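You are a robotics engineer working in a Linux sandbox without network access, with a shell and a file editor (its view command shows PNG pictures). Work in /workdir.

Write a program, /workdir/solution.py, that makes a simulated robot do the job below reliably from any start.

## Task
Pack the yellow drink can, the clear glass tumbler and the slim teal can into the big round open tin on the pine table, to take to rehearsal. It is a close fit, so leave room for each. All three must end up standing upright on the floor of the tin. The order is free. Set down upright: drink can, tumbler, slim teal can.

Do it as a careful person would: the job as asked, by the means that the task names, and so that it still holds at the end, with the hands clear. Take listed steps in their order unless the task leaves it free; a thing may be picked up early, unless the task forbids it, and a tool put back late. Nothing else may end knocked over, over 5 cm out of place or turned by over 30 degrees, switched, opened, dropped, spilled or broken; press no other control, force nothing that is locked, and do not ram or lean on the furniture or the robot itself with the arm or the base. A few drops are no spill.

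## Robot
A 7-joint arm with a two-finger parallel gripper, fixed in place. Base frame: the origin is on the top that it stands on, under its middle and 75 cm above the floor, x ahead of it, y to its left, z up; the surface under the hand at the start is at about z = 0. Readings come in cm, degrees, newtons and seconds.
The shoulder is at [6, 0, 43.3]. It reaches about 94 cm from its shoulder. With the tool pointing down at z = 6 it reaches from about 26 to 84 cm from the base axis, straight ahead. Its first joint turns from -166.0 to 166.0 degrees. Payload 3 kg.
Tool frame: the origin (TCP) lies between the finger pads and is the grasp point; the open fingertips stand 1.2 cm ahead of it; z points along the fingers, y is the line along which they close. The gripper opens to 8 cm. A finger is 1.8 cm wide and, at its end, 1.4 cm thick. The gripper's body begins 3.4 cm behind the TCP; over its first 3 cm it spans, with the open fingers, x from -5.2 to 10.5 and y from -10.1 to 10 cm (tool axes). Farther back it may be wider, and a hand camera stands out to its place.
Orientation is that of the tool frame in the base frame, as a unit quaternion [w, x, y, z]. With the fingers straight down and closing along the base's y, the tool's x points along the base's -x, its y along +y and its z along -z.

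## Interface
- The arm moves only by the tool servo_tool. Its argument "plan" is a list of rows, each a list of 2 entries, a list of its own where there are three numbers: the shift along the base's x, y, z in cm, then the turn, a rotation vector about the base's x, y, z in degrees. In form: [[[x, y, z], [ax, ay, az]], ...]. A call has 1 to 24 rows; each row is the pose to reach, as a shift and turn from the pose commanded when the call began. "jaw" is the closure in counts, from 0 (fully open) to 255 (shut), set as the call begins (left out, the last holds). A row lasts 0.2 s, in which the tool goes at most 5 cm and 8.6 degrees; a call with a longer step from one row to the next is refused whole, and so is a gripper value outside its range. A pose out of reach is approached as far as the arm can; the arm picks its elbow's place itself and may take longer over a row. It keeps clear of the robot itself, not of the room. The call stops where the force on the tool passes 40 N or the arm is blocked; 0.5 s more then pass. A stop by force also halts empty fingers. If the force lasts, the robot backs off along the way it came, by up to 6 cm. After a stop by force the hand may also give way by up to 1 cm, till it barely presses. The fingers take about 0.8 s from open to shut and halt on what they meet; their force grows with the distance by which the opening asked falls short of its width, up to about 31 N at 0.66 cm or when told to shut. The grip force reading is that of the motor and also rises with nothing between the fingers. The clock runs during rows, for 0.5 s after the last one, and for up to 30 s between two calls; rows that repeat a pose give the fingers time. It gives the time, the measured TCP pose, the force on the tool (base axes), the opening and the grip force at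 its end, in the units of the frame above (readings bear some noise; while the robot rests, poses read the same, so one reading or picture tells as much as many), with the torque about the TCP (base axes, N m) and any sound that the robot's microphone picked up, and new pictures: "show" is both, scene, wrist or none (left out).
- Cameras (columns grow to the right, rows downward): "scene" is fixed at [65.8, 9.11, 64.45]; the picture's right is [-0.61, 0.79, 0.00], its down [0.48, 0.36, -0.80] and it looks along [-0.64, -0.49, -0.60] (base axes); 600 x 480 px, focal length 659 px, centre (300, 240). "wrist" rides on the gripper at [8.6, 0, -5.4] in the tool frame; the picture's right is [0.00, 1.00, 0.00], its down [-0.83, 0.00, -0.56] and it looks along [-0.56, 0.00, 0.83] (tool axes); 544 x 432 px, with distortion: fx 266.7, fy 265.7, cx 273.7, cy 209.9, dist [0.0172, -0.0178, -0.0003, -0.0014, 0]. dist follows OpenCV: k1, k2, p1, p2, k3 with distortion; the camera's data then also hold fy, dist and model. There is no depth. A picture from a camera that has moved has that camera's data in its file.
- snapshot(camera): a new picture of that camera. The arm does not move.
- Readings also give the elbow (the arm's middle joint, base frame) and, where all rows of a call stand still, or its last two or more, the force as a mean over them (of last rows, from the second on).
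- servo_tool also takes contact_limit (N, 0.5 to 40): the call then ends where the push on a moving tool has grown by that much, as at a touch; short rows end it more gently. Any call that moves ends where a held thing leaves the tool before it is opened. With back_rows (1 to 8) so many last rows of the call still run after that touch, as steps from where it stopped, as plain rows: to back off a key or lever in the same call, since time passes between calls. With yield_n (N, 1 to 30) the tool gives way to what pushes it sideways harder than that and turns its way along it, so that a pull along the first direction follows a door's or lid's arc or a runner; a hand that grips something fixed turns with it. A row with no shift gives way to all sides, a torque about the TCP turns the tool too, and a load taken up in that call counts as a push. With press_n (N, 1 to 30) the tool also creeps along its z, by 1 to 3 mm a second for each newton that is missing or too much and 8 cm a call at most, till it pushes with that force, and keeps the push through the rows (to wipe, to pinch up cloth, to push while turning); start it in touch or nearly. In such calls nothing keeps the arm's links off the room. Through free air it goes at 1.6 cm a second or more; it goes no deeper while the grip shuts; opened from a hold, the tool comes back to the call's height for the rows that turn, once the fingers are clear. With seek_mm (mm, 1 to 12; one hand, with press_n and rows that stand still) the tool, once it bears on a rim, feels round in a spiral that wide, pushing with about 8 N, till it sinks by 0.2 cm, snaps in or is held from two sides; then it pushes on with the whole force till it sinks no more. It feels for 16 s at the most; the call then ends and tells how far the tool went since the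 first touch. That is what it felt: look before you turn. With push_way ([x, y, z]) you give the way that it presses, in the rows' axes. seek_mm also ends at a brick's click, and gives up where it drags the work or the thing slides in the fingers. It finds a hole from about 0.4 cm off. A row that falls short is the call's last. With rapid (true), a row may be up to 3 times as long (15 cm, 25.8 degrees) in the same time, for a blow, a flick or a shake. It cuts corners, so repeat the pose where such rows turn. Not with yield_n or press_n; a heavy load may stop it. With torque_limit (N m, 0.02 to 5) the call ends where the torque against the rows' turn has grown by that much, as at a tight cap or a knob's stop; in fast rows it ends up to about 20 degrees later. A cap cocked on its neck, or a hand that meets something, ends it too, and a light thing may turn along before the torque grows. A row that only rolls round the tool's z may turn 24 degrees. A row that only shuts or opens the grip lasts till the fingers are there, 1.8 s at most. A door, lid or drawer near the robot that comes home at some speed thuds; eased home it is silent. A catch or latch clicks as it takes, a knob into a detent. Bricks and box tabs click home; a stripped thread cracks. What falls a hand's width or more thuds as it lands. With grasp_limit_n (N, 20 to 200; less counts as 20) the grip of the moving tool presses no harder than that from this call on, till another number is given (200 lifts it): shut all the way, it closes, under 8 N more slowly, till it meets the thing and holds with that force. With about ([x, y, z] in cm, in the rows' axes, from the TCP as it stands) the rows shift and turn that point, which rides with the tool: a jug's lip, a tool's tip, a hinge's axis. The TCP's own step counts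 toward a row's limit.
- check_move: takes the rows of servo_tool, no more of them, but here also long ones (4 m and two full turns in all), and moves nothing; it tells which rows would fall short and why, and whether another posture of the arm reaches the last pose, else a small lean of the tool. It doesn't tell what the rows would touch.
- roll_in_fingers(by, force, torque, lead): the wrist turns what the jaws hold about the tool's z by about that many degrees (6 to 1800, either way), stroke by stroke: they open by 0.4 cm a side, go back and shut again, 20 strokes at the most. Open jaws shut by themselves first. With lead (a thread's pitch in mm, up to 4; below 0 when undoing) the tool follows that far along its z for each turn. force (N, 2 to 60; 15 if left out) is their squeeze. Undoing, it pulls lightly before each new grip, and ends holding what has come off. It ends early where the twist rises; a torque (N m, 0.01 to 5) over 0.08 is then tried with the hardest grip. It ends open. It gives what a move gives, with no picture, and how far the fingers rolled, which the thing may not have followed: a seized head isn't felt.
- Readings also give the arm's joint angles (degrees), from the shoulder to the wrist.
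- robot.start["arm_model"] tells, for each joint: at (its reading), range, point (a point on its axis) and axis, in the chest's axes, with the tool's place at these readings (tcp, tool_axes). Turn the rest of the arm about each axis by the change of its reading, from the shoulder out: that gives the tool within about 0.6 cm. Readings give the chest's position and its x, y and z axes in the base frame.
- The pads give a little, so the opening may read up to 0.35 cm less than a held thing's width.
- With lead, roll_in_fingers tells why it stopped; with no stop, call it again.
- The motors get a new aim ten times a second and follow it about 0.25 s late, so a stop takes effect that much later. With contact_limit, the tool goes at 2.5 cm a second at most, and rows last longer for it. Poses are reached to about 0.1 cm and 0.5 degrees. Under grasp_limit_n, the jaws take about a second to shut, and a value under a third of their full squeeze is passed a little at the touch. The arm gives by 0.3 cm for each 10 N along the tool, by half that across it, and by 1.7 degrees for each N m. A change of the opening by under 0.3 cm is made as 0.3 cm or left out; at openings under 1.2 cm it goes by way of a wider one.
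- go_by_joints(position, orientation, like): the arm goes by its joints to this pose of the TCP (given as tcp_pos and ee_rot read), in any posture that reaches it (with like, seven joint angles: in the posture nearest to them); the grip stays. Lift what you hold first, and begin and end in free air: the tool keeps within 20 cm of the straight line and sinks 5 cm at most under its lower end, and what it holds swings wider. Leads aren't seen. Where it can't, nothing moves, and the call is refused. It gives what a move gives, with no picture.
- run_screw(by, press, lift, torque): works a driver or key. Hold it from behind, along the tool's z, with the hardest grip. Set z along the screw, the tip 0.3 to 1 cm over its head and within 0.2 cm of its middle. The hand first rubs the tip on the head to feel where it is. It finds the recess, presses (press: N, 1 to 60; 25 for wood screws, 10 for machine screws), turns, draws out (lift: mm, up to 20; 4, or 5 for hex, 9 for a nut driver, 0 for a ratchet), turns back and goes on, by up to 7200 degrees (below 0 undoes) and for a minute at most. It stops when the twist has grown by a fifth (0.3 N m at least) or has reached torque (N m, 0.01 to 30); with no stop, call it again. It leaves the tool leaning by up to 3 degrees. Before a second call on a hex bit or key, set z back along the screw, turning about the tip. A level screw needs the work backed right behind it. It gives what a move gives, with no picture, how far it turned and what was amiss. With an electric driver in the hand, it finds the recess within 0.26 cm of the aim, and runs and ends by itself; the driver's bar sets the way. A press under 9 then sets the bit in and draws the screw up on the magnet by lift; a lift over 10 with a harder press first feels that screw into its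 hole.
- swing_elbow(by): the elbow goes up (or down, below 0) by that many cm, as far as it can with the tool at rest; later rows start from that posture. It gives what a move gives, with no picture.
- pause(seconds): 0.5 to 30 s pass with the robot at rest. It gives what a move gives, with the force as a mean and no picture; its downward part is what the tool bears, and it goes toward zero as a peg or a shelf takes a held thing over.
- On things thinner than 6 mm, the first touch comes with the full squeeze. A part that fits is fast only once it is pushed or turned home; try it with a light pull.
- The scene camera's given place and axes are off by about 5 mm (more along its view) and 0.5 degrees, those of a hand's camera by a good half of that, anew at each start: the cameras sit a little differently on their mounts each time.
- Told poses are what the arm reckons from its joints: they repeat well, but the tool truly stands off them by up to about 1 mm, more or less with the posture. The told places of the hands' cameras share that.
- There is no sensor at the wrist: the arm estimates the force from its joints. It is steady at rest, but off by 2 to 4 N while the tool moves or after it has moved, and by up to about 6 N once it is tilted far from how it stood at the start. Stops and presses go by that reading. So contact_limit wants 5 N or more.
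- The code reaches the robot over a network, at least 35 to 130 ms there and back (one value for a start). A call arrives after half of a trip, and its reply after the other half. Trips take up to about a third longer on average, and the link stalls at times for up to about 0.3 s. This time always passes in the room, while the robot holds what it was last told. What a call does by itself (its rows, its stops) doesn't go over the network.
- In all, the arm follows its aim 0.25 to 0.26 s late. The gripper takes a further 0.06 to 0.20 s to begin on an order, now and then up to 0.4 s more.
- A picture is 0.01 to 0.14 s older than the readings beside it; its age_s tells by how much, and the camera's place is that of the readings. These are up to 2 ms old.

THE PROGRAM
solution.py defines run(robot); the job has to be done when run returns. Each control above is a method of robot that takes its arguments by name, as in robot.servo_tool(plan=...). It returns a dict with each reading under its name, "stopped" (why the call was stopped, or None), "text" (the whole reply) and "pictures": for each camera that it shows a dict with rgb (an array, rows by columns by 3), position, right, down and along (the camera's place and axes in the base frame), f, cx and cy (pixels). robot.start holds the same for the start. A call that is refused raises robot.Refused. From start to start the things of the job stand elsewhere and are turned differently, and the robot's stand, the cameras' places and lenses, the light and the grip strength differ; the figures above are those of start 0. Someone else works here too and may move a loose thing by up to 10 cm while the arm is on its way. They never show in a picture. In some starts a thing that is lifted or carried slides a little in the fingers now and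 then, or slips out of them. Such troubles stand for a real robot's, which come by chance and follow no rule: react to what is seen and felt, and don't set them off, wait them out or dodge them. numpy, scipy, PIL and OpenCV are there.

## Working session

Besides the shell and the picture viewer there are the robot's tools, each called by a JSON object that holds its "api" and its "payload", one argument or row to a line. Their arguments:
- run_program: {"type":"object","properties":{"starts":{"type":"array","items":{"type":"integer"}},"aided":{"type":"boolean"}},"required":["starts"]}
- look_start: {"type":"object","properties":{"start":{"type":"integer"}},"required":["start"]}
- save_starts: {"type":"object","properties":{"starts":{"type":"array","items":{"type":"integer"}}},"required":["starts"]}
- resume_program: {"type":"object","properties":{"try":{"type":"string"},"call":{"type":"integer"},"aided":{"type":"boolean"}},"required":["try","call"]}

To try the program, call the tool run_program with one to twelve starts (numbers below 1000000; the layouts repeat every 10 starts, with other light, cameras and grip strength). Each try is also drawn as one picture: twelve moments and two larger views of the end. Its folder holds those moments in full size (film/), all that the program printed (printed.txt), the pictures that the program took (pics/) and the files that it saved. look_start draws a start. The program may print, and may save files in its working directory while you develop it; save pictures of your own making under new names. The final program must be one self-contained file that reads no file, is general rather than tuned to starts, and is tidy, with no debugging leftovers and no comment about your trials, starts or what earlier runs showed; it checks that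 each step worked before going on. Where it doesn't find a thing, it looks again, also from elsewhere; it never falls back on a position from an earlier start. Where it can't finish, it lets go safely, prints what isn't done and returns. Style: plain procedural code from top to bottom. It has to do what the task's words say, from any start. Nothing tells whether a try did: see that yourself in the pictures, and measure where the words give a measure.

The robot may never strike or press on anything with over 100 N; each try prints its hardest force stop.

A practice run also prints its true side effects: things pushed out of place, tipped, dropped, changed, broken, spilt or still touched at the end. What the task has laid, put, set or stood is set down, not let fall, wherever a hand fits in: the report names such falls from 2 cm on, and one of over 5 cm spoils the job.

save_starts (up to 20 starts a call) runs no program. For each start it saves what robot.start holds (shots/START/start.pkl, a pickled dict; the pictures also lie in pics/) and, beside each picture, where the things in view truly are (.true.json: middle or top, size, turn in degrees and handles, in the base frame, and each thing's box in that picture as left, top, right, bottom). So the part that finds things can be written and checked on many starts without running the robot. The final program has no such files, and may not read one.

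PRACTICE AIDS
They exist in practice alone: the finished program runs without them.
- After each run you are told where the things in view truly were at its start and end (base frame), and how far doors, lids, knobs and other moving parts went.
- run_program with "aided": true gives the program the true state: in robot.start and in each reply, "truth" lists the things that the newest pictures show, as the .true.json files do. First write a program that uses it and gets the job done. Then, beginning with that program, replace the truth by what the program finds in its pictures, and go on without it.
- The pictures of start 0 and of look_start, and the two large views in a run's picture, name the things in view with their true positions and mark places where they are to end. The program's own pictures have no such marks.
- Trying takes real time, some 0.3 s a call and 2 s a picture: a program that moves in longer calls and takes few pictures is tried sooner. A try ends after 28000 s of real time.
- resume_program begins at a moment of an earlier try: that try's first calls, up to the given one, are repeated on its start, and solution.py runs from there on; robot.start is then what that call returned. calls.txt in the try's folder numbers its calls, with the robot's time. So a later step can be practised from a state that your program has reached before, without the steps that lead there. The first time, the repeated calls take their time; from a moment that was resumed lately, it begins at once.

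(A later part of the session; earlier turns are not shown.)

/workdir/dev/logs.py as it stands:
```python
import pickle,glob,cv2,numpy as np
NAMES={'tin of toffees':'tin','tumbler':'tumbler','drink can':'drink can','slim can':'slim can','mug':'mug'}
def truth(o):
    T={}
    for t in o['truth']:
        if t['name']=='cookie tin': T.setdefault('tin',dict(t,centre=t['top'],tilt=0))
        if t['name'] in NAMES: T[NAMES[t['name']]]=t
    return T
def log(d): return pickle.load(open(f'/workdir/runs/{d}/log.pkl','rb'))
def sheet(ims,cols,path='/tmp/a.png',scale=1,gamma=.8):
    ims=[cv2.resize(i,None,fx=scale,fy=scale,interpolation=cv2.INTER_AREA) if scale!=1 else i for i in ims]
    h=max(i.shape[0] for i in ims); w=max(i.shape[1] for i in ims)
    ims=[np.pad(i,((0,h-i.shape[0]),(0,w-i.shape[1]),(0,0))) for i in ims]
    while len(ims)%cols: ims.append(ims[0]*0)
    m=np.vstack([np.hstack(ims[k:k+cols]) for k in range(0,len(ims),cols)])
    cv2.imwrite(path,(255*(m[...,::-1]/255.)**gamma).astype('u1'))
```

```bash
cd /workdir/dev; ls; cat build.sh; cat p0_head.py p1_motion.py
```

```text
base.py
build.sh
cov.py
cov2.py
f1.py
f2.py
f3.py
f4.py
f5.py
fake.py
head.py
k1.py
k2.py
k3.py
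logs.py
old_p1_motion.py
old_p3_plan.py
p0_head.py
p1_motion.py
p2_fit.py
p2_see.py
p2_table.py
p3_plan.py
p4_job.py
p9_aided.py
spy.py
t1.py
t2.py
t3.py
t4.py
t5.py
t6.py
table.py
util.py
vis1.py
cd /workdir/dev; cat p0_head.py p1_motion.py p2_table.py p2_see.py p2_fit.py p3_plan.py p4_job.py $1 > ../solution.py; python3 -c "import ast;ast.parse(open('../solution.py').read())"; wc -l ../solution.py
"""Pack the tumbler, the drink can and the slim can upright into the round tin.

Lengths are in cm and angles in degrees, in the base frame. A pose is
[x, y, z, yaw, lean, roll]: with all three angles at zero the fingers point down
and close along y; a positive lean tips the fingers towards the hand camera.
"""
import cv2
import numpy as np
from scipy import ndimage
from scipy.optimize import least_squares
from scipy.spatial.transform import Rotation

SHOULDER = np.array([6.0, 0.0, 43.3])
PLINTH = np.array([[-19.5, -13.0], [15.5, 22.0]])
PLINTH_HEIGHT = 10.0
WRIST_RANGE = (23.0, 70.8)
YAW_RANGE = (-100, 190)
LEANS = (-25, -15, 0, 10, 20, 28, 35, 41, 46)
PALM = 3.4
FREE_STEP, CARRY_STEP, TURN_STEP = 4.0, 2.5, 7.5
UP = np.array([0.0, 0.0, 1.0])

TIN, GLASS, CAN, SLIM, MUG = "tin", "tumbler", "drink can", "slim can", "mug"
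ORDER = (GLASS, CAN, SLIM)
RADIUS = {TIN: 9.1, GLASS: 3.95, CAN: 3.3, SLIM: 2.65, MUG: 3.95}
HEIGHT = {TIN: 7.6, GLASS: 9.2, CAN: 11.5, SLIM: 13.4, MUG: 9.5}
RIM = {TIN: 9.0, GLASS: 3.87, CAN: 2.75, SLIM: 2.17, MUG: 3.8}
TIN_INSIDE = 8.75
TIN_FLOOR = 0.4
GLASS_TAPER = 3.5
OPENING = {GLASS: 4.0, CAN: 8.0, SLIM: 8.0}
RELEASE = {GLASS: 2.4, CAN: 8.0, SLIM: 7.0}
WIDTH = {GLASS: (0.15, 1.0), CAN: (6.1, 7.0), SLIM: (4.8, 5.7)}

# Where to look from: along the table, in from the wall, height, yaw towards the wall, lean.
STATIONS = (((32, 28, 34, 0, 35), (26, 20, 37, 30, 24), (46, 30, 35, 85, 28), (62, 38, 37, 85, 12),
             (62, 26, 37, 30, 12), (62, 26, 37, -30, 0), (58, 32, 37, -85, 36), (32, 32, 37, -85, 36)),
            ((38, 22, 29, -40, 35), (62, 38, 32, -60, 30), (66, 24, 28, 0, 15), (52, 36, 29, 60, 20),
             (34, 36, 34, 60, 15)))


class Trouble(Exception):
    """A step did not work out."""


# ---------------------------------------------------------------- geometry

def heading(angle):
    return np.array([np.cos(np.radians(angle)), np.sin(np.radians(angle))])


def azimuth(point):
    return np.degrees(np.arctan2(point[1] - SHOULDER[1], point[0] - SHOULDER[0]))


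def axes_of(poses):
    angles = np.asarray(poses, float)[..., 3:] + [0, 180, 0]
    return Rotation.from_euler("ZYX", angles, degrees=True).as_matrix()


def pose_of(reading):
    qw, qx, qy, qz = reading["ee_rot"]
    turn = Rotation.from_quat([qx, qy, qz, qw]) * Rotation.from_euler("y", 180, degrees=True)
    yaw, lean, roll = turn.as_euler("ZYX", degrees=True)
    wound = azimuth(reading["tcp_pos"]) - reading["joint angles"][6]
    yaw += 360 * round((wound - yaw) / 360)
    return np.array([*reading["tcp_pos"], yaw, lean, -roll])


def raised(pose, by):
    return pose + np.array([0, 0, by, 0, 0, 0])


def box_points(xs, ys, zs, step=0.8):
    lines = [np.linspace(a, b, int(np.ceil(abs(b - a) / step)) + 1) for a, b in (xs, ys, zs)]
    grid = np.stack(np.meshgrid(*lines, indexing="ij"), -1)
    skin = np.ones(grid.shape[:3], bool)
    skin[1:-1, 1:-1, 1:-1] = False
    return grid[skin]


def circle_points(middle, axis, radius, count):
    across = np.cross(axis, [0.0, 1.0, 0.0] if abs(axis[1]) < 0.9 else [1.0, 0.0, 0.0])
    across /= np.linalg.norm(across)
    t = np.linspace(0, 2 * np.pi, count, endpoint=False)[:, None]
    return middle + radius * (np.cos(t) * across + np.sin(t) * np.cross(axis, across))


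def hand_points(opening):
    """Points on the fingers, the hand, its cameras and the wrist, in the tool frame."""
    parts = [box_points((-2.3, 2.3), (-10.1, 10.1), (-4.2, -PALM)),
             box_points((-3.2, 3.2), (-10.3, 10.3), (-12.6, -7.0), 2.5),
             box_points((-5.2, -2.3), (-1.8, 1.8), (-8.0, -3.9), 1.4),
             box_points((6.7, 10.5), (-1.8, 1.8), (-7.6, -PALM), 1.3)]
    parts += [circle_points(-UP * back, UP, 6.0, 12) for back in (16, 21, 26, 30)]
    for side in (1, -1):
        inner = side * opening / 2
        parts.append(box_points((-0.9, 0.9), (inner, inner + side * 1.4), (-0.8, 1.2), 0.7))
        parts.append(box_points((-1.0, 1.0), (inner + side * 0.6, inner + side * 2.4), (-PALM, -1.8), 1.0))
    return np.vstack(parts)


def load_points(load):
    """Points on a held thing, in the tool frame."""
    name = load["name"]
    return np.vstack([circle_points(load["top"] - load["axis"] * depth, load["axis"], RADIUS[name], 16)
                      for depth in np.linspace(0, HEIGHT[name], 5)])


def wrist_distance(poses):
    """How far the middle of the wrist is from the shoulder."""
    way = axes_of(poses)[..., 2]
    flange = np.asarray(poses)[..., :3] - 20.7 * way - SHOULDER
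    along = np.sum(flange * way, -1)
    aside = np.linalg.norm(flange - along[..., None] * way, axis=-1)
    return np.hypot(along, aside - 8.8)


def in_range(poses, slack=0.0):
    distance = wrist_distance(poses)
    return (distance > WRIST_RANGE[0] - slack) & (distance < WRIST_RANGE[1] + slack / 2)


def into_range(pose):
    """The pose, shifted as little as needed towards or away from the base to be in reach."""
    if in_range(pose):
        return pose
    shifts = np.array(sorted(np.arange(-30, 30.1, 0.5), key=abs))
    shifts = shifts[shifts > 14 - np.linalg.norm(pose[:2] - SHOULDER[:2])]
    options = np.tile(pose, (len(shifts), 1))
    options[:, :2] += shifts[:, None] * heading(azimuth(pose))
    return options[np.argmax(in_range(options))]


def table_spot(table, distance, back):
    """The point this far along the table and this far in from the wall."""
    return SHOULDER[:2] + table["along"] * distance + table["out"] * (table["wall"] - back)


def wall_gap(table, points):
    return table["wall"] - (points[..., :2] - SHOULDER[:2]) @ table["out"]


def in_base(poses, points):
    """For each pose, these tool points in the base frame."""
    poses = np.atleast_2d(poses)
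    return poses[:, None, :3] + points @ axes_of(poses).transpose(0, 2, 1)


def is_in_tin(places, name):
    return (name != TIN and TIN in places and name in places
            and np.linalg.norm(places[name] - places[TIN]) < TIN_INSIDE - RADIUS[name] + 1.0)


def height_of(places, name):
    return HEIGHT[name] + (TIN_FLOOR if is_in_tin(places, name) else 0.0)


def surroundings(world, points, but=()):
    """For the plinth and each thing on the table: how far beside it the points are, and its height."""
    xy = points[..., :2]
    found = [(np.linalg.norm(np.maximum(np.maximum(PLINTH[0] - xy, xy - PLINTH[1]), 0), axis=-1), PLINTH_HEIGHT)]
    for name, place in world["places"].items():
        if name not in but:
            aside = np.linalg.norm(xy - place, axis=-1) - RADIUS[name]
            if name == TIN:
                aside = np.maximum(aside, TIN_INSIDE - RADIUS[TIN] - aside)
            found.append((np.maximum(aside, 0), height_of(world["places"], name)))
    return found


def clearance(world, poses, points, but=()):
    """For each pose, the gap between these tool points and everything around them."""
    points = in_base(poses, points)
    gap = np.minimum(wall_gap(world["table"], points) - 1.0,
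                     np.linalg.norm(points[..., :2] - SHOULDER[:2], axis=-1) - 8.5)
    for aside, height in surroundings(world, points, but):
        gap = np.minimum(gap, np.hypot(aside, np.maximum(points[..., 2] - height, 0)))
    return gap.min(1)


def arm_at(model, joints):
    """Points on the joints' axes, these axes, and the tool's place and axes, at these joint angles."""
    turns = Rotation.from_rotvec(np.array(model["axis"]) * (joints - model["at"])[:, None], degrees=True)
    turn, shift, points, pivots = np.eye(3), SHOULDER - model["point"][0], [], []
    for point, axis, own in zip(np.array(model["point"]), model["axis"], turns.as_matrix()):
        points.append(turn @ point + shift)
        pivots.append(turn @ axis)
        shift = shift + turn @ (point - own @ point)
        turn = turn @ own
    return np.array(points), np.array(pivots), turn @ model["tcp"] + shift, turn @ np.transpose(model["tool_axes"])


def elbow_swing(points):
    """How far the elbow is beside the upright plane through shoulder and wrist."""
    return abs((points[3] - SHOULDER)[:2] @ heading(azimuth(points[4]) + 90))


def rehearse(world, poses):
    """Whether the arm, moving its joints as little as it can, stays in a good posture along these poses."""
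    model, joints = world["model"], np.array(world["reading"]["joint angles"], float)
    low, high = np.transpose(model["range"])

    def margins():
        points, pivots = arm_at(model, joints)[:2]
        arm = np.array([points[2], points[3], points[4] - 38 * pivots[4], points[4], points[6]])
        return np.r_[joints - low - 1, high - 1 - joints, 16 - elbow_swing(points),
                     wall_gap(world["table"], arm) - [14, 14, 14, 7, 7]]

    least = np.minimum(margins() - np.r_[np.full(14, 0.5), 6, np.full(5, 1.0)], 0)
    for pose, axes in zip(poses, axes_of(poses)):
        before = joints.copy()
        for _ in range(2):
            points, pivots, tcp, tool = arm_at(model, joints)
            jacobian = np.vstack([np.cross(pivots, tcp - points).T / 100, pivots.T])
            error = np.r_[(pose[:3] - tcp) / 100, Rotation.from_matrix(axes @ tool.T).as_rotvec()]
            joints += np.degrees(jacobian.T @ np.linalg.solve(jacobian @ jacobian.T + 1e-5 * np.eye(6), error))
        if np.abs(joints - before).max() > 25 or np.linalg.norm(error[:3]) > 0.01 or (margins() < least).any():
            return False
    return True


# ---------------------------------------------------------------- moving

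def here(world):
    return pose_of(world["reading"])


def spread(path, step, turn):
    """Poses along the path, at most this step and turn apart, easing in and out."""
    path = np.array(path)
    legs = np.diff(path, axis=0)
    size = np.maximum(np.linalg.norm(legs[:, :3], axis=1) / step, np.abs(legs[:, 3:]).sum(1) / turn)
    ends = np.r_[0, np.cumsum(size + 1e-6)]
    count = int(np.ceil(ends[-1])) + 2
    pace = np.minimum(np.minimum(np.arange(count), np.arange(count)[::-1]) + 1, 3.0)
    while pace.sum() < 3 * ends[-1]:
        pace = np.insert(pace, len(pace) // 2, pace.max() if len(pace) > 4 else pace.max() + 1)
    marks = np.cumsum(pace) / pace.sum() * ends[-1]
    return np.column_stack([np.interp(marks, ends, column) for column in path.T])


def rows_for(start, poses):
    """Plan rows from the start pose; the turn runs on past half a circle."""
    turns = Rotation.from_matrix(axes_of(poses) @ axes_of(start).T).as_rotvec(degrees=True)
    rows, last = [], np.zeros(3)
    for pose, turn in zip(poses, turns):
        other = turn * (1 - 360 / max(np.linalg.norm(turn), 1e-9))
        last = min(turn, other, key=lambda t: np.linalg.norm(t - last))
        rows.append([(pose[:3] - start[:3]).tolist(), last.tolist()])
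    return rows


def follow(world, path, step, **options):
    """Run through the poses of the path. Returns why the arm stopped, or None."""
    poses = spread([here(world), *path], step, TURN_STEP)
    for part in np.array_split(poses, int(np.ceil(len(poses) / 22))):
        world["reading"] = world["robot"].servo_tool(plan=rows_for(here(world), part), **options)
        if world["reading"]["stopped"]:
            return world["reading"]["stopped"]
    return None


def set_opening(world, opening):
    jaw = int(round(255 * (1 - np.clip(opening / 8.0, 0, 1))))
    world["reading"] = world["robot"].servo_tool(plan=[[[0, 0, 0], [0, 0, 0]]], jaw=jaw)
    return world["reading"]["gripper_width"]


def arm_can_follow(world, path):
    start = here(world)
    poses = spread([start, *path], 2.5, TURN_STEP)
    if not rehearse(world, poses):
        return False
    poses = poses[np.unique(np.linspace(0, len(poses) - 1, 24).round().astype(int))]
    try:
        return "fall short" not in world["robot"].check_move(plan=rows_for(start, poses))["text"]
    except world["robot"].Refused:
        return False


def carried_points(world):
    points = hand_points(world["reading"]["gripper_width"])
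    return np.vstack([points, load_points(world["load"])]) if world["load"] else points


def aloft(world, poses, points):
    """The poses, raised till the tool points pass over all near them. A load is kept as low as that allows."""
    points = in_base(poses, points)
    rise = (4.0 if world["load"] else 16.5) - points[..., 2].min(1)
    gone = np.linalg.norm(poses[:, :2] - poses[0, :2], axis=1)[:, None]
    for aside, height in surroundings(world, points):
        short = height + 2.5 - points[..., 2]
        near = np.minimum(4.0, np.where(short[0] > 0, aside[0], 9).min() - 0.2 + 0.4 * gone)
        rise = np.maximum(rise, np.where(aside <= np.maximum(near, 0), short, 0).max(1))
    z = poses[:, 2] + np.maximum(rise, 0)
    steps = np.arange(len(poses))
    z = (z - 2.0 * np.maximum(np.abs(steps - steps[:, None]) - 1, 0)).max(1)
    lifted = [raised(pose, level - pose[2]) for pose, level in zip(poses, z)]
    first = np.argmax(in_range(poses, 0.5))
    return lifted[:first] + [into_range(pose) for pose in lifted[first:]]


def upwards(pose, by):
    """Poses straight up from this one, as far as the arm's reach lets them be."""
    return [into_range(raised(pose, z)) for z in np.linspace(0, by, 1 + max(int(np.ceil(by / 2)), 0))[1:]]


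def ways_to(world, goal):
    """Corner poses of several ways to the goal. With a load, some turn the hand before they reach the tin."""
    start, table = here(world), world["table"]
    away = start.copy()
    away[:2] += 10 * table["along"] - 8 * table["out"]
    ways = [[start, goal], [start, away, goal]]
    for distance, back in ((48, 26), (40, 32), (58, 26), (50, 36)):
        via = np.r_[table_spot(table, distance, back), (start[2] + goal[2]) / 2]
        ways.append([start, np.r_[via, (start[3:] + goal[3:]) / 2], goal])
        ways.append([start, np.r_[via, start[3:]], np.r_[via, goal[3:]], goal])
    if world["load"] and TIN in world["places"]:
        offset = in_base(goal, world["load"]["top"][None])[0, 0, :2] - goal[:2]
        for angle in range(0, 360, 24):
            beside = world["places"][TIN] + (RADIUS[TIN] + RADIUS[world["load"]["name"]] + 6) * heading(angle)
            ways.append([start, np.r_[beside - offset, goal[2:]], goal])
    return ways


def hazard(world, route):
    """How bad this route is for a load that may slip: its length, its height, and what it passes over."""
    points = in_base(spread([here(world), *route], CARRY_STEP, TURN_STEP), load_points(world["load"]))
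    over = sum((aside.min(1) < 1.0).astype(float) for aside, _ in surroundings(world, points))
    return np.sum(over + 0.06 + 0.012 * points[..., 2].min(1))


def find_route(world, goal, then=()):
    """A route to above the goal and the descent from there: clear of the room, and fit for the arm also further on."""
    start, points = here(world), carried_points(world)

    def over_the_top(way):
        route = aloft(world, np.vstack([start, spread(way, 2.5, 10)]), points)
        return upwards(start, route[0][2] - start[2]) + route[1:]

    routes = map(over_the_top, ways_to(world, goal))
    if world["load"]:
        routes = sorted(routes, key=lambda route: hazard(world, route))
    needed = min(1.5, clearance(world, [start, goal], points).min() - 0.3)
    for route in routes:
        descent = [*upwards(goal, route[-1][2] - goal[2])[::-1], goal]
        if (clearance(world, route + descent, points).min() >= needed
                and arm_can_follow(world, [*route, *descent, *then])):
            return route, descent
    return None


def move(world, path, step, **options):
    """Follow the path to its end."""
    stopped = follow(world, path, step, **options)
    if stopped:
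        raise Trouble(stopped)


def straighten_arm(world):
    """In free air: bring the elbow back over the line from shoulder to wrist where it has drifted off."""
    reading, pose = world["reading"], here(world)
    joints = reading["joint angles"]
    if abs(joints[2]) > 20:
        like = [azimuth(pose), 0, 0, joints[3], 0, 50 + pose[4], azimuth(pose) - pose[3]]
        try:
            world["reading"] = world["robot"].go_by_joints(position=list(reading["tcp_pos"]),
                                                           orientation=list(reading["ee_rot"]),
                                                           like=[float(angle) for angle in like])
        except world["robot"].Refused:
            world["reading"] = world["robot"].swing_elbow(by=10)
```

```bash
cd /workdir/dev; cat p3_plan.py p4_job.py; cat spy.py
```

```text
# ---------------------------------------------------------------- choosing grips and places

def yaws_at(point, step=10):
    return azimuth(point) + np.arange(YAW_RANGE[0], YAW_RANGE[1] + 1, step)


def shortfall(gap, wanted):
    return np.maximum(wanted - gap, 0) / wanted


def grip_pose(name, place, top, yaw, lean, side):
    """Where the tool goes to take a can by its body, or the tumbler by its wall on one side."""
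    tip = np.radians(abs(lean))
    rim = RADIUS[name] if name == GLASS else RIM[name] + 0.1
    depth = np.clip((PALM - 0.45 - rim * np.sin(tip)) / np.cos(tip), 0.7, 1.6 if name == GLASS else 2.4)
    spot = place + heading(yaw + 90) * side * (RIM[GLASS] - 0.15)
    return np.array([*spot, top - depth, yaw, lean, side * GLASS_TAPER])


def load_from(name, pose, top, axis):
    """Where a thing with this top and axis sits in the tool frame."""
    axes = axes_of(pose)
    return {"name": name, "top": axes.T @ (top - pose[:3]), "axis": axes.T @ axis}


def grip_options(world, name):
    """Ways to take a standing thing, the best first, as (yaw, lean, side)."""
    place = world["places"][name]
    top = height_of(world["places"], name)
    sides, leans = ((1, -1), LEANS[:-1]) if name == GLASS else ((0,), LEANS)
    options = [(yaw, lean, side) for yaw in yaws_at(place) for lean in leans for side in sides]
    poses = np.array([grip_pose(name, place, top, *option) for option in options])
    usable = in_range(poses) & in_range(raised(poses, 6))
    options, poses = np.array(options)[usable], poses[usable]
    if not len(poses):
        return []
    gap = clearance(world, poses, hand_points(OPENING[name]), but=[name])
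    wrist = wrist_distance(raised(poses, 14))
    cost = (np.maximum(poses[:, 4], -2.5 * poses[:, 4]) / (10 if name == GLASS else 25) + 6 * shortfall(gap, 2.5) ** 2
            + 3 * shortfall(wrist - 18, 8) + shortfall(72 - wrist_distance(poses), 4)
            + np.abs(poses[:, 3] - azimuth(place) - 20) / 250)
    return [tuple(options[k]) for k in np.argsort(cost) if gap[k] > 0.4]


def upright_pose(load, spot, base, yaw):
    """The tool pose that holds the load upright with its foot at this spot and height."""
    axis = load["axis"]
    pose = np.array([0, 0, 0, yaw, np.degrees(np.arcsin(axis[0])), np.degrees(np.arctan2(-axis[1], -axis[2]))])
    pose[:3] = np.array([*spot, base + HEIGHT[load["name"]]]) - axes_of(pose) @ load["top"]
    return pose


def arrangements(places, todo):
    """Spots in the tin for these things, beside the others, with the least gap that each choice leaves."""
    middle = places[TIN]
    fixed = {name: places[name] - middle for name in ORDER if name not in todo}

    def gaps(flat):
        spots = {**fixed, **dict(zip(todo, flat.reshape(-1, 2)))}
        found = [TIN_INSIDE - RADIUS[name] - np.linalg.norm(spots[name]) for name in todo]
        found += [np.linalg.norm(spots[a] - spots[b]) - RADIUS[a] - RADIUS[b]
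                  for a in ORDER for b in ORDER if a < b and (a in todo or b in todo)]
        return np.array(found)

    found = []
    for angle in range(0, 360, 20 if not fixed else 60):
        for sense in (1, -1):
            guess = np.ravel([4.5 * heading(angle + sense * 120 * k) for k in range(len(todo))])
            flat = least_squares(lambda f: np.r_[np.exp(-3 * gaps(f)), 0.002 * (f - guess)], guess).x
            if all(np.abs(flat - other).max() > 0.3 for _, other in found):
                found.append((gaps(flat).min(), flat))
    best = max(gap for gap, _ in found)
    return [(gap, dict(zip(todo, middle + flat.reshape(-1, 2)))) for gap, flat in found if gap > best - 0.2]


def set_down_options(world, load, spot, base):
    """Costs and poses for standing the load at the spot, for every usable yaw."""
    name = load["name"]
    poses = np.array([upright_pose(load, spot, base, yaw) for yaw in yaws_at(spot, 15)])
    gap = clearance(world, poses, hand_points(RELEASE[name]), but=[name])
    wrist = wrist_distance(raised(poses, 13))
    cost = (6 * shortfall(gap, 2.0) ** 2 + 4 * shortfall(wrist - 20, 7)
            + np.abs(poses[:, 3] - azimuth(spot) - 20) / 250 + np.abs(poses[:, 3] - here(world)[3]) / 400)
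    usable = (gap > 0.3) & in_range(poses) & in_range(raised(poses, 13), 1.0)
    return [(cost[k], poses[k]) for k in np.argsort(cost) if usable[k]]


def likely_load(world, name):
    options = grip_options(world, name)
    option = options[0] if options else (0, 0, 0)
    place = world["places"][name]
    return load_from(name, grip_pose(name, place, HEIGHT[name], *option), np.array([*place, HEIGHT[name]]), UP)


def packing_options(world, load):
    """Costs and poses that stand the load in the tin and leave room for the rest, the best first."""
    places = world["places"]
    todo = [name for name in ORDER if not is_in_tin(places, name)]
    later = [likely_load(world, name) for name in todo if name in places]
    options = []
    for gap, spots in arrangements(places, todo):
        future = {**world, "places": dict(places)}
        ways = set_down_options(future, load, spots[load["name"]], TIN_FLOOR)
        cost, last = -5 * gap, load["name"]
        for other in later:
            future["places"][last] = spots[last]
            last = other["name"]
            cost += min([6.0] + [way[0] for way in set_down_options(future, other, spots[last], TIN_FLOOR)])
            cost += 0.03 * np.linalg.norm(places[last] - spots[last])
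        options += [(cost + own, pose) for own, pose in ways[:4] if gap > 0.1]
    return sorted(options, key=lambda option: option[0])


def parking_options(world, load):
    """Costs and poses that stand the load on bare table, near by and in easy reach, the best first."""
    spots = world["table"]["bare"]
    cost = (np.linalg.norm(spots - here(world)[:2], axis=1) / 25 + shortfall(wall_gap(world["table"], spots), 18) * 4
            + np.abs(np.linalg.norm(spots - SHOULDER[:2], axis=1) - 50) / 12)
    for name, place in world["places"].items():
        cost += 20 * shortfall(np.linalg.norm(spots - place, axis=1) - RADIUS[name], 11) ** 2
    options = [(cost[k] + own, pose) for k in np.argsort(cost)[:10]
               for own, pose in set_down_options(world, load, spots[k], 0.0)[:3]]
    return sorted(options, key=lambda option: option[0])


# ---------------------------------------------------------------- finding the things

def look(world, show="wrist"):
    """The hand camera's view, once the arm is at rest."""
    reading = world["reading"] = world["robot"].servo_tool(plan=[[[0, 0, 0], [0, 0, 0]]], show=show)
    return make_view(reading["pictures"]["wrist"], own_parts(reading, world["load"]))


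def identify(views, scene, table):
    """Where the tin and the other things stand, by their rims and colours."""
    places = {}

    def likely(name, least):
        for score, place in candidates([scene, *views], table, name):
            inside = is_in_tin({**places, name: place}, name)
            if score > least and all(np.linalg.norm(place - places[other]) > RADIUS[name] + RADIUS[other] - 1.0
                                     for other in places if not (inside and other == TIN)):
                yield place, inside

    for place, _ in likely(TIN, 0.35):
        places.setdefault(TIN, place)
    for name, other, least in ((CAN, SLIM, 0.1), (SLIM, CAN, 0.04)):
        for place, _ in likely(name, 0.24):
            if side_colour(views, name, place, name) > max(least, 0.7 * side_colour(views, name, place, other)):
                places.setdefault(name, place)
    for place, inside in likely(GLASS, 0.28):
        places.setdefault(GLASS if inside or creaminess(views, place) < 0.6 else MUG, place)
    return places


def survey(world):
    """Look the table over, from more sides while something is missing, and note where everything is."""
    set_opening(world, 8)
    views, places = [], {}
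    for stations in STATIONS:
        table = world["table"]
        direction = azimuth(SHOULDER[:2] + table["along"])
        side = np.sign(heading(direction + 90) @ table["out"])
        for distance, back, z, yaw, lean in stations:
            found = find_route(world, np.array([*table_spot(table, distance, back), z, direction + side * yaw, lean, 0]))
            if found:
                move(world, found[0] + found[1], FREE_STEP)
                if not views:
                    straighten_arm(world)
                views.append(look(world))
        if views:
            scene = make_view(world["robot"].snapshot(camera="scene")["pictures"]["scene"])
            world["table"] = find_table([scene, *views]) or table
            places = identify(views, scene, world["table"])
        if all(name in places for name in (TIN, *ORDER)):
            break
    if not places:
        raise Trouble("nothing is seen on the table")
    world["mount"], world["places"] = calibrate(views, places)
    world["packed"] = [name for name in world["packed"] if is_in_tin(world["places"], name)]


def find_again(world, view, name, search):
    """Where the thing stands in this view, within this distance of where it was; None if it isn't there."""
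    places = world["places"]
    place, score, seen = fit_rim(remounted(view, world["mount"]), name, places[name], height_of(places, name), search)
    if score < 0.3 or seen < 0.4:
        return None
    return (place + places[name]) / 2 if np.linalg.norm(place - places[name]) < 0.5 else place


# ---------------------------------------------------------------- the steps

def holds(world, name):
    return WIDTH[name][0] < world["reading"]["gripper_width"] < WIDTH[name][1]


def pick_up(world, name):
    """Go above the thing, make sure of its place, and close the fingers on it."""
    set_opening(world, OPENING[name])
    places = world["places"]
    top = height_of(places, name)
    for option in grip_options(world, name)[:25]:
        grip = grip_pose(name, places[name], top, *option)
        found = find_route(world, raised(grip, 6), [grip, *upwards(grip, 12)])
        if found:
            break
    else:
        raise Trouble(f"no way to take the {name}")
    move(world, found[0] + found[1], FREE_STEP)
    place = find_again(world, look(world), name, 2.0)
    if place is None:
        raise Trouble(f"the {name} is no longer where it was")
    grip = grip_pose(name, place, top, *option)
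    move(world, [raised(grip, 5), grip], 1.5, contact_limit=8)
    set_opening(world, 0)
    world["packed"] = [other for other in world["packed"] if other != name]
    if not holds(world, name):
        raise Trouble(f"the fingers missed the {name}")
    world["load"] = load_from(name, here(world), np.array([*place, top]), UP)
    del places[name]


def carry(world, options):
    """Carry the load to above the best of these poses that the arm can take, and return that pose."""
    name, choices = world["load"]["name"], []
    for cost, pose in options[:30]:
        found = find_route(world, pose)
        if found:
            choices.append((cost + 0.1 * hazard(world, found[0]), pose, found[0]))
        if len(choices) == 5:
            break
    if not choices:
        raise Trouble(f"no way to set the {name} down")
    _, pose, route = min(choices, key=lambda choice: choice[0])
    stopped = follow(world, route, CARRY_STEP)
    if stopped or not holds(world, name):
        raise Trouble(stopped if holds(world, name) else f"the {name} slipped out")
    return pose


def set_down(world, pose):
    """Lower the load till it stands, let go of it and draw the hand up."""
    load = world["load"]
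    name = load["name"]
    move(world, [np.r_[pose[:2], here(world)[2], pose[3:]]], 1.0)
    follow(world, [raised(pose, 2.0)], 2.0, contact_limit=8)
    for _ in range(6):
        before = here(world)[2]
        if not holds(world, name):
            raise Trouble(f"the {name} slipped out")
        stopped = follow(world, [np.r_[pose[:2], max(before - 3.0, pose[2] - 0.9), pose[3:]]], 0.25, contact_limit=5)
        if stopped and before - here(world)[2] < 0.15:
            break
    if not stopped or "blocked" in stopped or here(world)[2] - pose[2] > 2.6:
        raise Trouble(f"the {name} does not come to stand")
    set_opening(world, RELEASE[name])
    world["load"] = None
    world["places"][name] = in_base(here(world), load["top"][None])[0, 0, :2]
    move(world, upwards(here(world), 14), 2.5)


def pack(world, name):
    """Take the thing and stand it in the tin."""
    places = world["places"]
    pick_up(world, name)
    for _ in range(3):
        pose = carry(world, packing_options(world, world["load"]))
        view = look(world)
        middle = find_again(world, view, TIN, 12)
        if middle is None:
            raise Trouble("the tin is no longer where it was")
        shift = middle - places[TIN]
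        for other in [TIN] + [other for other in ORDER if is_in_tin(places, other)]:
            places[other] = places[other] + shift
        if np.linalg.norm(shift) < 1.0:
            break
    else:
        raise Trouble("the tin does not stay put")
    set_down(world, pose + np.r_[shift, 0, 0, 0, 0])
    world["packed"].append(name)
    view = look(world)
    for other in (TIN, *world["packed"]):
        place = find_again(world, view, other, 1.2)
        if place is not None:
            places[other] = place
        elif other == name:
            raise Trouble(f"the {name} is not seen where it was set down")


def next_thing(world):
    """What to take next: a thing that is not packed, or a packed one that leaves the others no room."""
    places = world["places"]
    waiting = [name for name in ORDER if name in places and name not in world["packed"]]
    if TIN not in places or not waiting:
        return None
    name = min(waiting, key=lambda name: (not is_in_tin(places, name), world["setbacks"][name] // 2))

    def room(moved):
        todo = [other for other in ORDER if other in (name, moved) or not is_in_tin(places, other)]
        return max(gap for gap, _ in arrangements(places, todo))

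    return name if room(name) > 0.2 or not world["packed"] else max(world["packed"], key=room)


def free_hand(world):
    """After a mishap: stand what is still held on the table, and draw the open hand up."""
    load = world["load"]
    if load and holds(world, load["name"]):
        set_down(world, carry(world, parking_options(world, load)))
    else:
        world["load"] = None
        set_opening(world, max(world["reading"]["gripper_width"] + 1.5, 2.4))
        follow(world, upwards(here(world), max(26 - here(world)[2], 1)), 2.0)


def run(robot):
    world = {"robot": robot, "reading": robot.start, "model": robot.start["arm_model"], "places": {},
             "packed": [], "load": None, "setbacks": dict.fromkeys(ORDER, 0)}
    world["table"] = find_table(robot.start["pictures"].values())
    troubled = False
    for _ in range(12):
        name = None
        try:
            if troubled:
                free_hand(world)
            troubled = False
            survey(world)
            if not next_thing(world):
                break
            for _ in ORDER:
                name = next_thing(world)
                if name:
                    pack(world, name)
        except Trouble as trouble:
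            print(f"Trying again: {trouble}")
            troubled = True
            if name:
                world["setbacks"][name] += 1
    for name in ORDER:
        if name not in world["packed"]:
            print(f"Not done: the {name} does not stand in the tin.")


# ---- development only
import pickle, builtins, time
LOG = []
def say(*a):
    builtins.print(*a, file=open('notes.txt', 'a'))
def print(*a):
    say(*a); builtins.print(str(a[0] if len(a) == 1 else a)[:110])
W = {}
class Spy:
    def __init__(s, r): s.r = r; s.start = r.start; s.Refused = r.Refused; s.n = 0
    def __getattr__(s, k):
        f = getattr(s.r, k)
        def g(**kw):
            o = f(**kw); s.n += 1
            if k != 'check_move':
                import inspect
                tag = '/'.join(x.function for x in inspect.stack(0)[1:6][::-1] if x.function not in ('run', 'real_run', 'follow', 'move', 'g', '<module>', 'wrapped'))
                w = W.get('w', {})
                LOG.append((tag, dict(o, call=s.n, load=w.get('load'), places=dict(w.get('places', {})), packed=list(w.get('packed', [])), mount=w.get('mount'), table=w.get('table'))))
                if k == 'snapshot': return o
                if o['stopped'] or o.get('sound') or k != 'servo_tool':
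                    say('   ', s.n, k, tag, o['time'], o['tcp_pos'], o['force'], o['gripper_width'], (o['stopped'] or '')[:90], o.get('sound', ''), o['joint angles'] if k != 'servo_tool' else '')
            return o
        return g
def traced(fn):
    def wrapped(world, *a):
        W['w'] = world
        t = time.process_time()
        try:
            r = fn(world, *a)
        finally:
            say(fn.__name__, [x for x in a if isinstance(x, str)], 'call', world['robot'].n, 't', world['reading']['time'], 'cpu %.1f' % (time.process_time() - t), here(world).round(1).tolist(), 'w', world['reading']['gripper_width'], np.round(world['reading']['joint angles']).tolist())
        if fn.__name__ == 'survey': say('   places', {k: v.round(1).tolist() for k, v in world['places'].items()}, world['packed'], world['mount'].round(2), {k: np.round(v, 1).tolist() for k, v in world.get('lying', {}).items()})
        return r
    return wrapped
for _n in ('survey', 'pick_up', 'carry', 'set_down', 'free_hand'):
    globals()[_n] = traced(globals()[_n])
real_run = run
def run(robot):
    LOG.append(('start', dict(robot.start)))
    try: real_run(Spy(robot))
    finally: pickle.dump(LOG, open('log.pkl', 'wb'))
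```

```bash
cd /workdir/dev; cat p2_table.py p2_see.py p2_fit.py; cat base.py
```

```text
# ---------------------------------------------------------------- seeing

def project(camera, points):
    """Column, row and depth of points in a camera's picture."""
    offset = np.asarray(points, float) - camera["position"]
    depth = offset @ camera["along"]
    x = offset @ camera["right"] / np.maximum(depth, 0.01)
    y = offset @ camera["down"] / np.maximum(depth, 0.01)
    if camera.get("dist") is not None:
        k1, k2, p1, p2, k3 = camera["dist"]
        r2 = np.minimum(x * x + y * y, 2.2)
        gain = 1 + r2 * (k1 + r2 * (k2 + r2 * k3))
        x, y = (x * gain + 2 * p1 * x * y + p2 * (r2 + 2 * x * x),
                y * gain + 2 * p2 * x * y + p1 * (r2 + 2 * y * y))
    return camera["cx"] + camera["f"] * x, camera["cy"] + camera.get("fy", camera["f"]) * y, depth


def top_view(camera, image, z, xs, ys):
    x, y = np.meshgrid(xs, ys)
    u, v, depth = project(camera, np.stack([x, y, np.full_like(x, z)], -1))
    rows, columns = image.shape[:2]
    seen = (depth > 2) & (u > 2) & (u < columns - 3) & (v > 2) & (v < rows - 3)
    return cv2.remap(image, u.astype(np.float32), v.astype(np.float32), cv2.INTER_LINEAR), seen


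def find_table(cameras):
    """The table's direction, from its grain and edges, where it ends, and spots of bare wood on it."""
    xs, ys = np.arange(-45, 115, 0.5), np.arange(-105, 105, 0.5)
    wood, grain = np.zeros((len(ys), len(xs)), bool), np.zeros(180)
    for camera in cameras:
        image, seen = top_view(camera, cv2.GaussianBlur(camera["rgb"].astype(np.float32), (0, 0), 1), 0, xs, ys)
        log = np.log(image + 4)
        warmth = log[..., 0] - log[..., 2]
        hue = (log[..., 0] - log[..., 1]) / np.maximum(warmth, 0.05)
        lit = seen & (image[..., 0] > 45) & (hue > 0.2) & (hue < 0.7)
        if lit.sum() < 2000:
            continue
        mask = ndimage.binary_opening(lit & (warmth > max(0.5, 0.72 * np.percentile(warmth[lit], 90))), iterations=4)
        wood |= mask
        gy, gx = np.gradient(ndimage.gaussian_filter(log[..., 0], 1.3))
        near = ndimage.binary_dilation(mask, iterations=2) & ndimage.binary_erosion(seen, iterations=4)
        grain += np.bincount(np.round(np.degrees(np.arctan2(gy, gx))[near]).astype(int) % 180,
                             np.minimum(np.hypot(gx, gy)[near], 0.02), 180)
    if wood.sum() < 2000:
        return None
    labels, count = ndimage.label(ndimage.binary_dilation(wood, iterations=8))
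    rows, columns = np.nonzero(wood & (labels == 1 + np.argmax(ndimage.sum(wood, labels, range(1, count + 1)))))
    points = np.column_stack([xs[columns], ys[rows]]) - SHOULDER[:2]

    def edge_sharpness(angle):
        profile = np.histogram(points @ heading(angle), 1500, (-150, 150))[0].astype(float)
        return np.sum(ndimage.gaussian_filter1d(profile, 4, order=1) ** 2)

    rough = np.argmax(ndimage.gaussian_filter1d(grain, 2, mode="wrap"))
    out = heading(max(rough + np.arange(-4.1, 4.2, 0.4), key=edge_sharpness))
    if np.percentile(points @ out, [0.3, 99.7]).sum() < 0:
        out = -out
    along = np.array([-out[1], out[0]])
    if np.mean(points @ along) < 0:
        along = -along
    front, wall = np.percentile(points @ out, [0.3, 99.7])
    near, far = np.percentile(points @ along, [0.3, 99.7])
    rows, columns = np.nonzero(ndimage.distance_transform_edt(wood)[::6, ::6] > 16)
    bare = np.column_stack([xs[6 * columns], ys[6 * rows]])
    return {"out": out, "along": along, "wall": wall, "front": front, "near": near, "far": far, "bare": bare}


def own_parts(reading, load):
    """The hand's parts that the hand camera sees, each as points in the base frame."""
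    half = reading["gripper_width"] / 2
    parts = [box_points((-2.3, 2.3), (-6, 6), (-3.6, -PALM))]
    for side in (1, -1):
        parts.append(box_points((-1, 1), (side * half, side * (half + 1.5)), (-1, 1.3)))
        parts.append(np.vstack([box_points((-1.1, 1.1), (side * half, side * (half + 1.5)), (-1.1, -1)),
                                box_points((-1.2, 1.2), (side * half, side * (half + 2.9)), (-3.6, -2.6))]))
    if load:
        parts.append(load_points(load))
    pose = pose_of(reading)
    return [pose[:3] + part @ axes_of(pose).T for part in parts]


def make_view(camera, hidden=()):
    """A picture made ready: log brightness, colour maps, and which pixels the hand does not hide."""
    rgb = camera["rgb"].astype(np.float32)
    free = np.full(rgb.shape[:2], 1, np.uint8)
    for part in hidden:
        u, v, _ = project(camera, part)
        cv2.fillConvexPoly(free, cv2.convexHull(np.column_stack([u, v]).astype(np.int32)), 0)
    free = cv2.erode(free, np.ones((13, 13), np.uint8))
    smooth = np.log(cv2.GaussianBlur(rgb, (0, 0), 1.2) + 4)
    red, yellow = smooth[..., 0] - smooth[..., 1], smooth[..., 1] - smooth[..., 2]
    woody = (smooth[..., 0] > 4.1) & (red > 0.15) & (yellow > 0.25) & (np.abs(yellow - red - 0.1) < 0.35)
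    if woody.sum() > 3000:
        woody &= red + yellow > 0.75 * np.percentile((red + yellow)[woody], 90)
        red, yellow = red - np.median(red[woody]) + 0.36, yellow - np.median(yellow[woody]) + 0.5
    colours = {CAN: (yellow - red - 0.35) / 0.2 * (yellow > 0.6), SLIM: (-0.08 - red) / 0.15,
               MUG: (0.28 - red) / 0.05 * (red > 0.03) * (yellow > 0.15) * (yellow < 0.5)}
    return {**camera, "free": free, "log": np.log(cv2.GaussianBlur(rgb, (0, 0), 0.7) + 12),
            "colours": {name: np.clip(value, 0, 1).astype(np.float32) for name, value in colours.items()}}


def sample(view, image, points):
    """The image's values at a grid of points, and where these are in plain sight."""
    u, v, depth = project(view, points)
    u, v = np.where(depth > 2, u, -9).astype(np.float32), v.astype(np.float32)
    return (cv2.remap(image, u, v, cv2.INTER_LINEAR, borderMode=cv2.BORDER_REPLICATE),
            cv2.remap(view["free"], u, v, cv2.INTER_NEAREST))


def rim_map(view, points, step, name, faint):
    """For each point of a plane grid: how well edges trace a circle round it, and how much of that is in sight."""
    log, seen = sample(view, view["log"], points)
    gx, gy = cv2.Sobel(log, cv2.CV_32F, 1, 0, scale=1 / 8), cv2.Sobel(log, cv2.CV_32F, 0, 1, scale=1 / 8)
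    c, s, energy = [cv2.GaussianBlur(a.mean(-1), (0, 0), 0.8) for a in (gx * gx - gy * gy, 2 * gx * gy, gx * gx + gy * gy)]
    seen = cv2.erode(seen, np.ones((5, 5), np.uint8))
    weight, slant = np.hypot(c, s) / (energy + faint ** 2) * seen, np.arctan2(s, c)
    reach = int(RIM[name] / step) + 3
    y, x = np.mgrid[-reach:reach + 1, -reach:reach + 1]
    ring, bearing = np.exp(-((np.hypot(x, y) - RIM[name] / step) ** 2)), np.arctan2(y, x)
    ring /= ring.sum()

    def around(image, kernel):
        return cv2.filter2D(image.astype(np.float32), -1, kernel.astype(np.float32), borderType=cv2.BORDER_CONSTANT)

    score = sum(around(weight * wave(k * slant), ring * wave(2 * k * bearing))
                for k in (1, 2) for wave in (np.cos, np.sin)) / 2
    if name == TIN:
        # The tin's inside mirrors false rims; the true one parts grey metal from warm wood.
        wx, wy = gx[..., 0] - gx[..., 2], gy[..., 0] - gy[..., 2]
        scale = seen / np.sqrt(wx * wx + wy * wy + (1.5 * faint) ** 2)
        score = 0.3 * score + around(wx * scale, ring * np.cos(bearing)) + around(wy * scale, ring * np.sin(bearing))
    return score, around(seen, ring)


def colour_share(views, colour, points_for):
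    """How much of what the views show at these points has the colour of that thing."""
    total, area = 0.0, 1e-6
    for view in views:
        values, seen = sample(view, view["colours"][colour], points_for(view))
        total += np.sum(values * seen)
        area += np.sum(seen)
    return total / area


def side_colour(views, name, place, colour):
    """The share of a colour on the side of a can that stands here."""
    def side(view):
        facing = np.degrees(np.arctan2(*(view["position"][:2] - place)[::-1]))
        ring = place + 0.93 * RADIUS[name] * heading(facing + np.linspace(-75, 75, 16)).T
        return np.array([np.column_stack([ring, np.full(16, z)]) for z in HEIGHT[name] - np.linspace(0.9, 6, 12)])

    return colour_share(views, colour, side)


def creaminess(views, place):
    """The share of the mug's colour inside a rim at this place; through the tumbler the table shows."""
    mouth = np.array([circle_points(np.array([*place, HEIGHT[GLASS]]), UP, r, 24) for r in (0.8, 1.6, 2.3, 3.0)])
    return colour_share(views, MUG, lambda view: mouth)


def table_grid(table, z, step):
    along = np.arange(table["near"] - 12, table["far"] + 12, step)
    out = np.arange(table["front"] - 12, table["wall"] + 12, step)
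    xy = SHOULDER[:2] + along[None, :, None] * table["along"] + out[:, None, None] * table["out"]
    return np.dstack([xy, np.full(xy.shape[:2], z)])


def candidates(views, table, name):
    """Places on the table where the views agree on this thing's rim, with their scores."""
    step = 0.2
    points = table_grid(table, HEIGHT[name] - 0.1, step)
    total, sight = 0.0, 0.0
    for view in views:
        score, seen = rim_map(view, points, step, name, 0.05)
        total = total + cv2.dilate(score, np.ones((5, 5), np.uint8))
        sight = sight + seen
    score = ndimage.gaussian_filter(total / (sight + 0.7), 1)
    edge = int(12 / step)
    score[:edge], score[-edge:], score[:, :edge], score[:, -edge:] = 0, 0, 0, 0
    peaks = np.argwhere((score == ndimage.maximum_filter(score, 15)) & (score > 0.05))
    peaks = sorted(map(tuple, peaks), key=lambda k: -score[k])[:12]
    return [(float(score[k]), points[k][:2]) for k in peaks]


def fit_rim(view, name, place, z, search):
    """The middle of the rim near this place, with its score and the share of it in sight."""
    step = max(0.05, 0.9 * np.linalg.norm(view["position"] - [*place, z]) / view["f"])
    reach = int((RIM[name] + search) / step) + 6
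    y, x = np.mgrid[-reach:reach + 1, -reach:reach + 1] * step
    score, seen = rim_map(view, np.dstack([place[0] + x, place[1] + y, np.full(x.shape, z - 0.1)]), step, name, 0.09)
    peak = np.unravel_index(np.argmax(np.where(np.hypot(x, y) <= search, score, -1)), x.shape)
    weight = np.maximum(score - 0.9 * score[peak], 0) * (np.hypot(x - x[peak], y - y[peak]) < 3.5 * step) + 1e-12
    middle = place + np.array([np.sum(weight * x), np.sum(weight * y)]) / np.sum(weight)
    return middle, float(score[peak] / max(seen[peak], 0.3)), float(seen[peak])


def remounted(camera, mount):
    """The camera, shifted and turned in its own axes by the six numbers of the mount."""
    axes = np.column_stack([camera["right"], camera["down"], camera["along"]])
    right, down, along = (axes @ Rotation.from_rotvec(mount[3:], degrees=True).as_matrix()).T
    return {**camera, "position": camera["position"] + axes @ mount[:3], "right": right, "down": down, "along": along}


def calibrate(views, places):
    """How the hand camera truly sits, and where the things stand, such that all views agree."""
    names = list(places)
    heights = {name: height_of(places, name) for name in names}
    sightings = []
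    for view in views:
        for k, name in enumerate(names):
            middle, score, seen = fit_rim(view, name, places[name], heights[name], 1.2)
            if seen > 0.7 and score > 0.2:
                sightings.append((view, k, np.array(project(view, [*middle, heights[name]])[:2])))

    def misfit(x):
        errors = [x[:3] / 0.25, x[3:6] / 0.3, (x[6:] - np.ravel(list(places.values()))) / 2]
        for view, k, pixel in sightings:
            point = [*x[6 + 2 * k:8 + 2 * k], heights[names[k]]]
            error = (np.array(project(remounted(view, x[:6]), point)[:2]) - pixel) / 0.7
            errors.append(error / (1 + error @ error / 4) ** 0.25)
        return np.concatenate(errors)

    x = least_squares(misfit, np.r_[np.zeros(6), np.ravel(list(places.values()))]).x
    return x[:6], dict(zip(names, x[6:].reshape(-1, 2)))


for f in ('p0_head','p1_motion','p2_table','p2_see','p2_fit','p3_plan','p4_job'): exec(compile(open(f'/workdir/dev/{f}.py').read(),f,'exec'))
from logs import *
import os,sys,collections
np.set_printoptions(suppress=True,linewidth=200)
RUNS=[d for d in sorted(os.listdir('/workdir/runs')) if os.path.exists(f'/workdir/runs/{d}/log.pkl') and d>'010']
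def surveys(d):
    """lists of readings, one per survey, with the truth known by then"""
    out=[];cur=[];T={}
    for t,o in log(d):
        if o.get('pictures') and 'truth' in o and not t.startswith('survey'):
            if cur: out.append((cur,dict(T))); cur=[]
        if 'truth' in o and o.get('pictures'): T.update(truth(o))
        if t=='survey/look': cur.append(o)
    if cur: out.append((cur,dict(T)))
    return out
```

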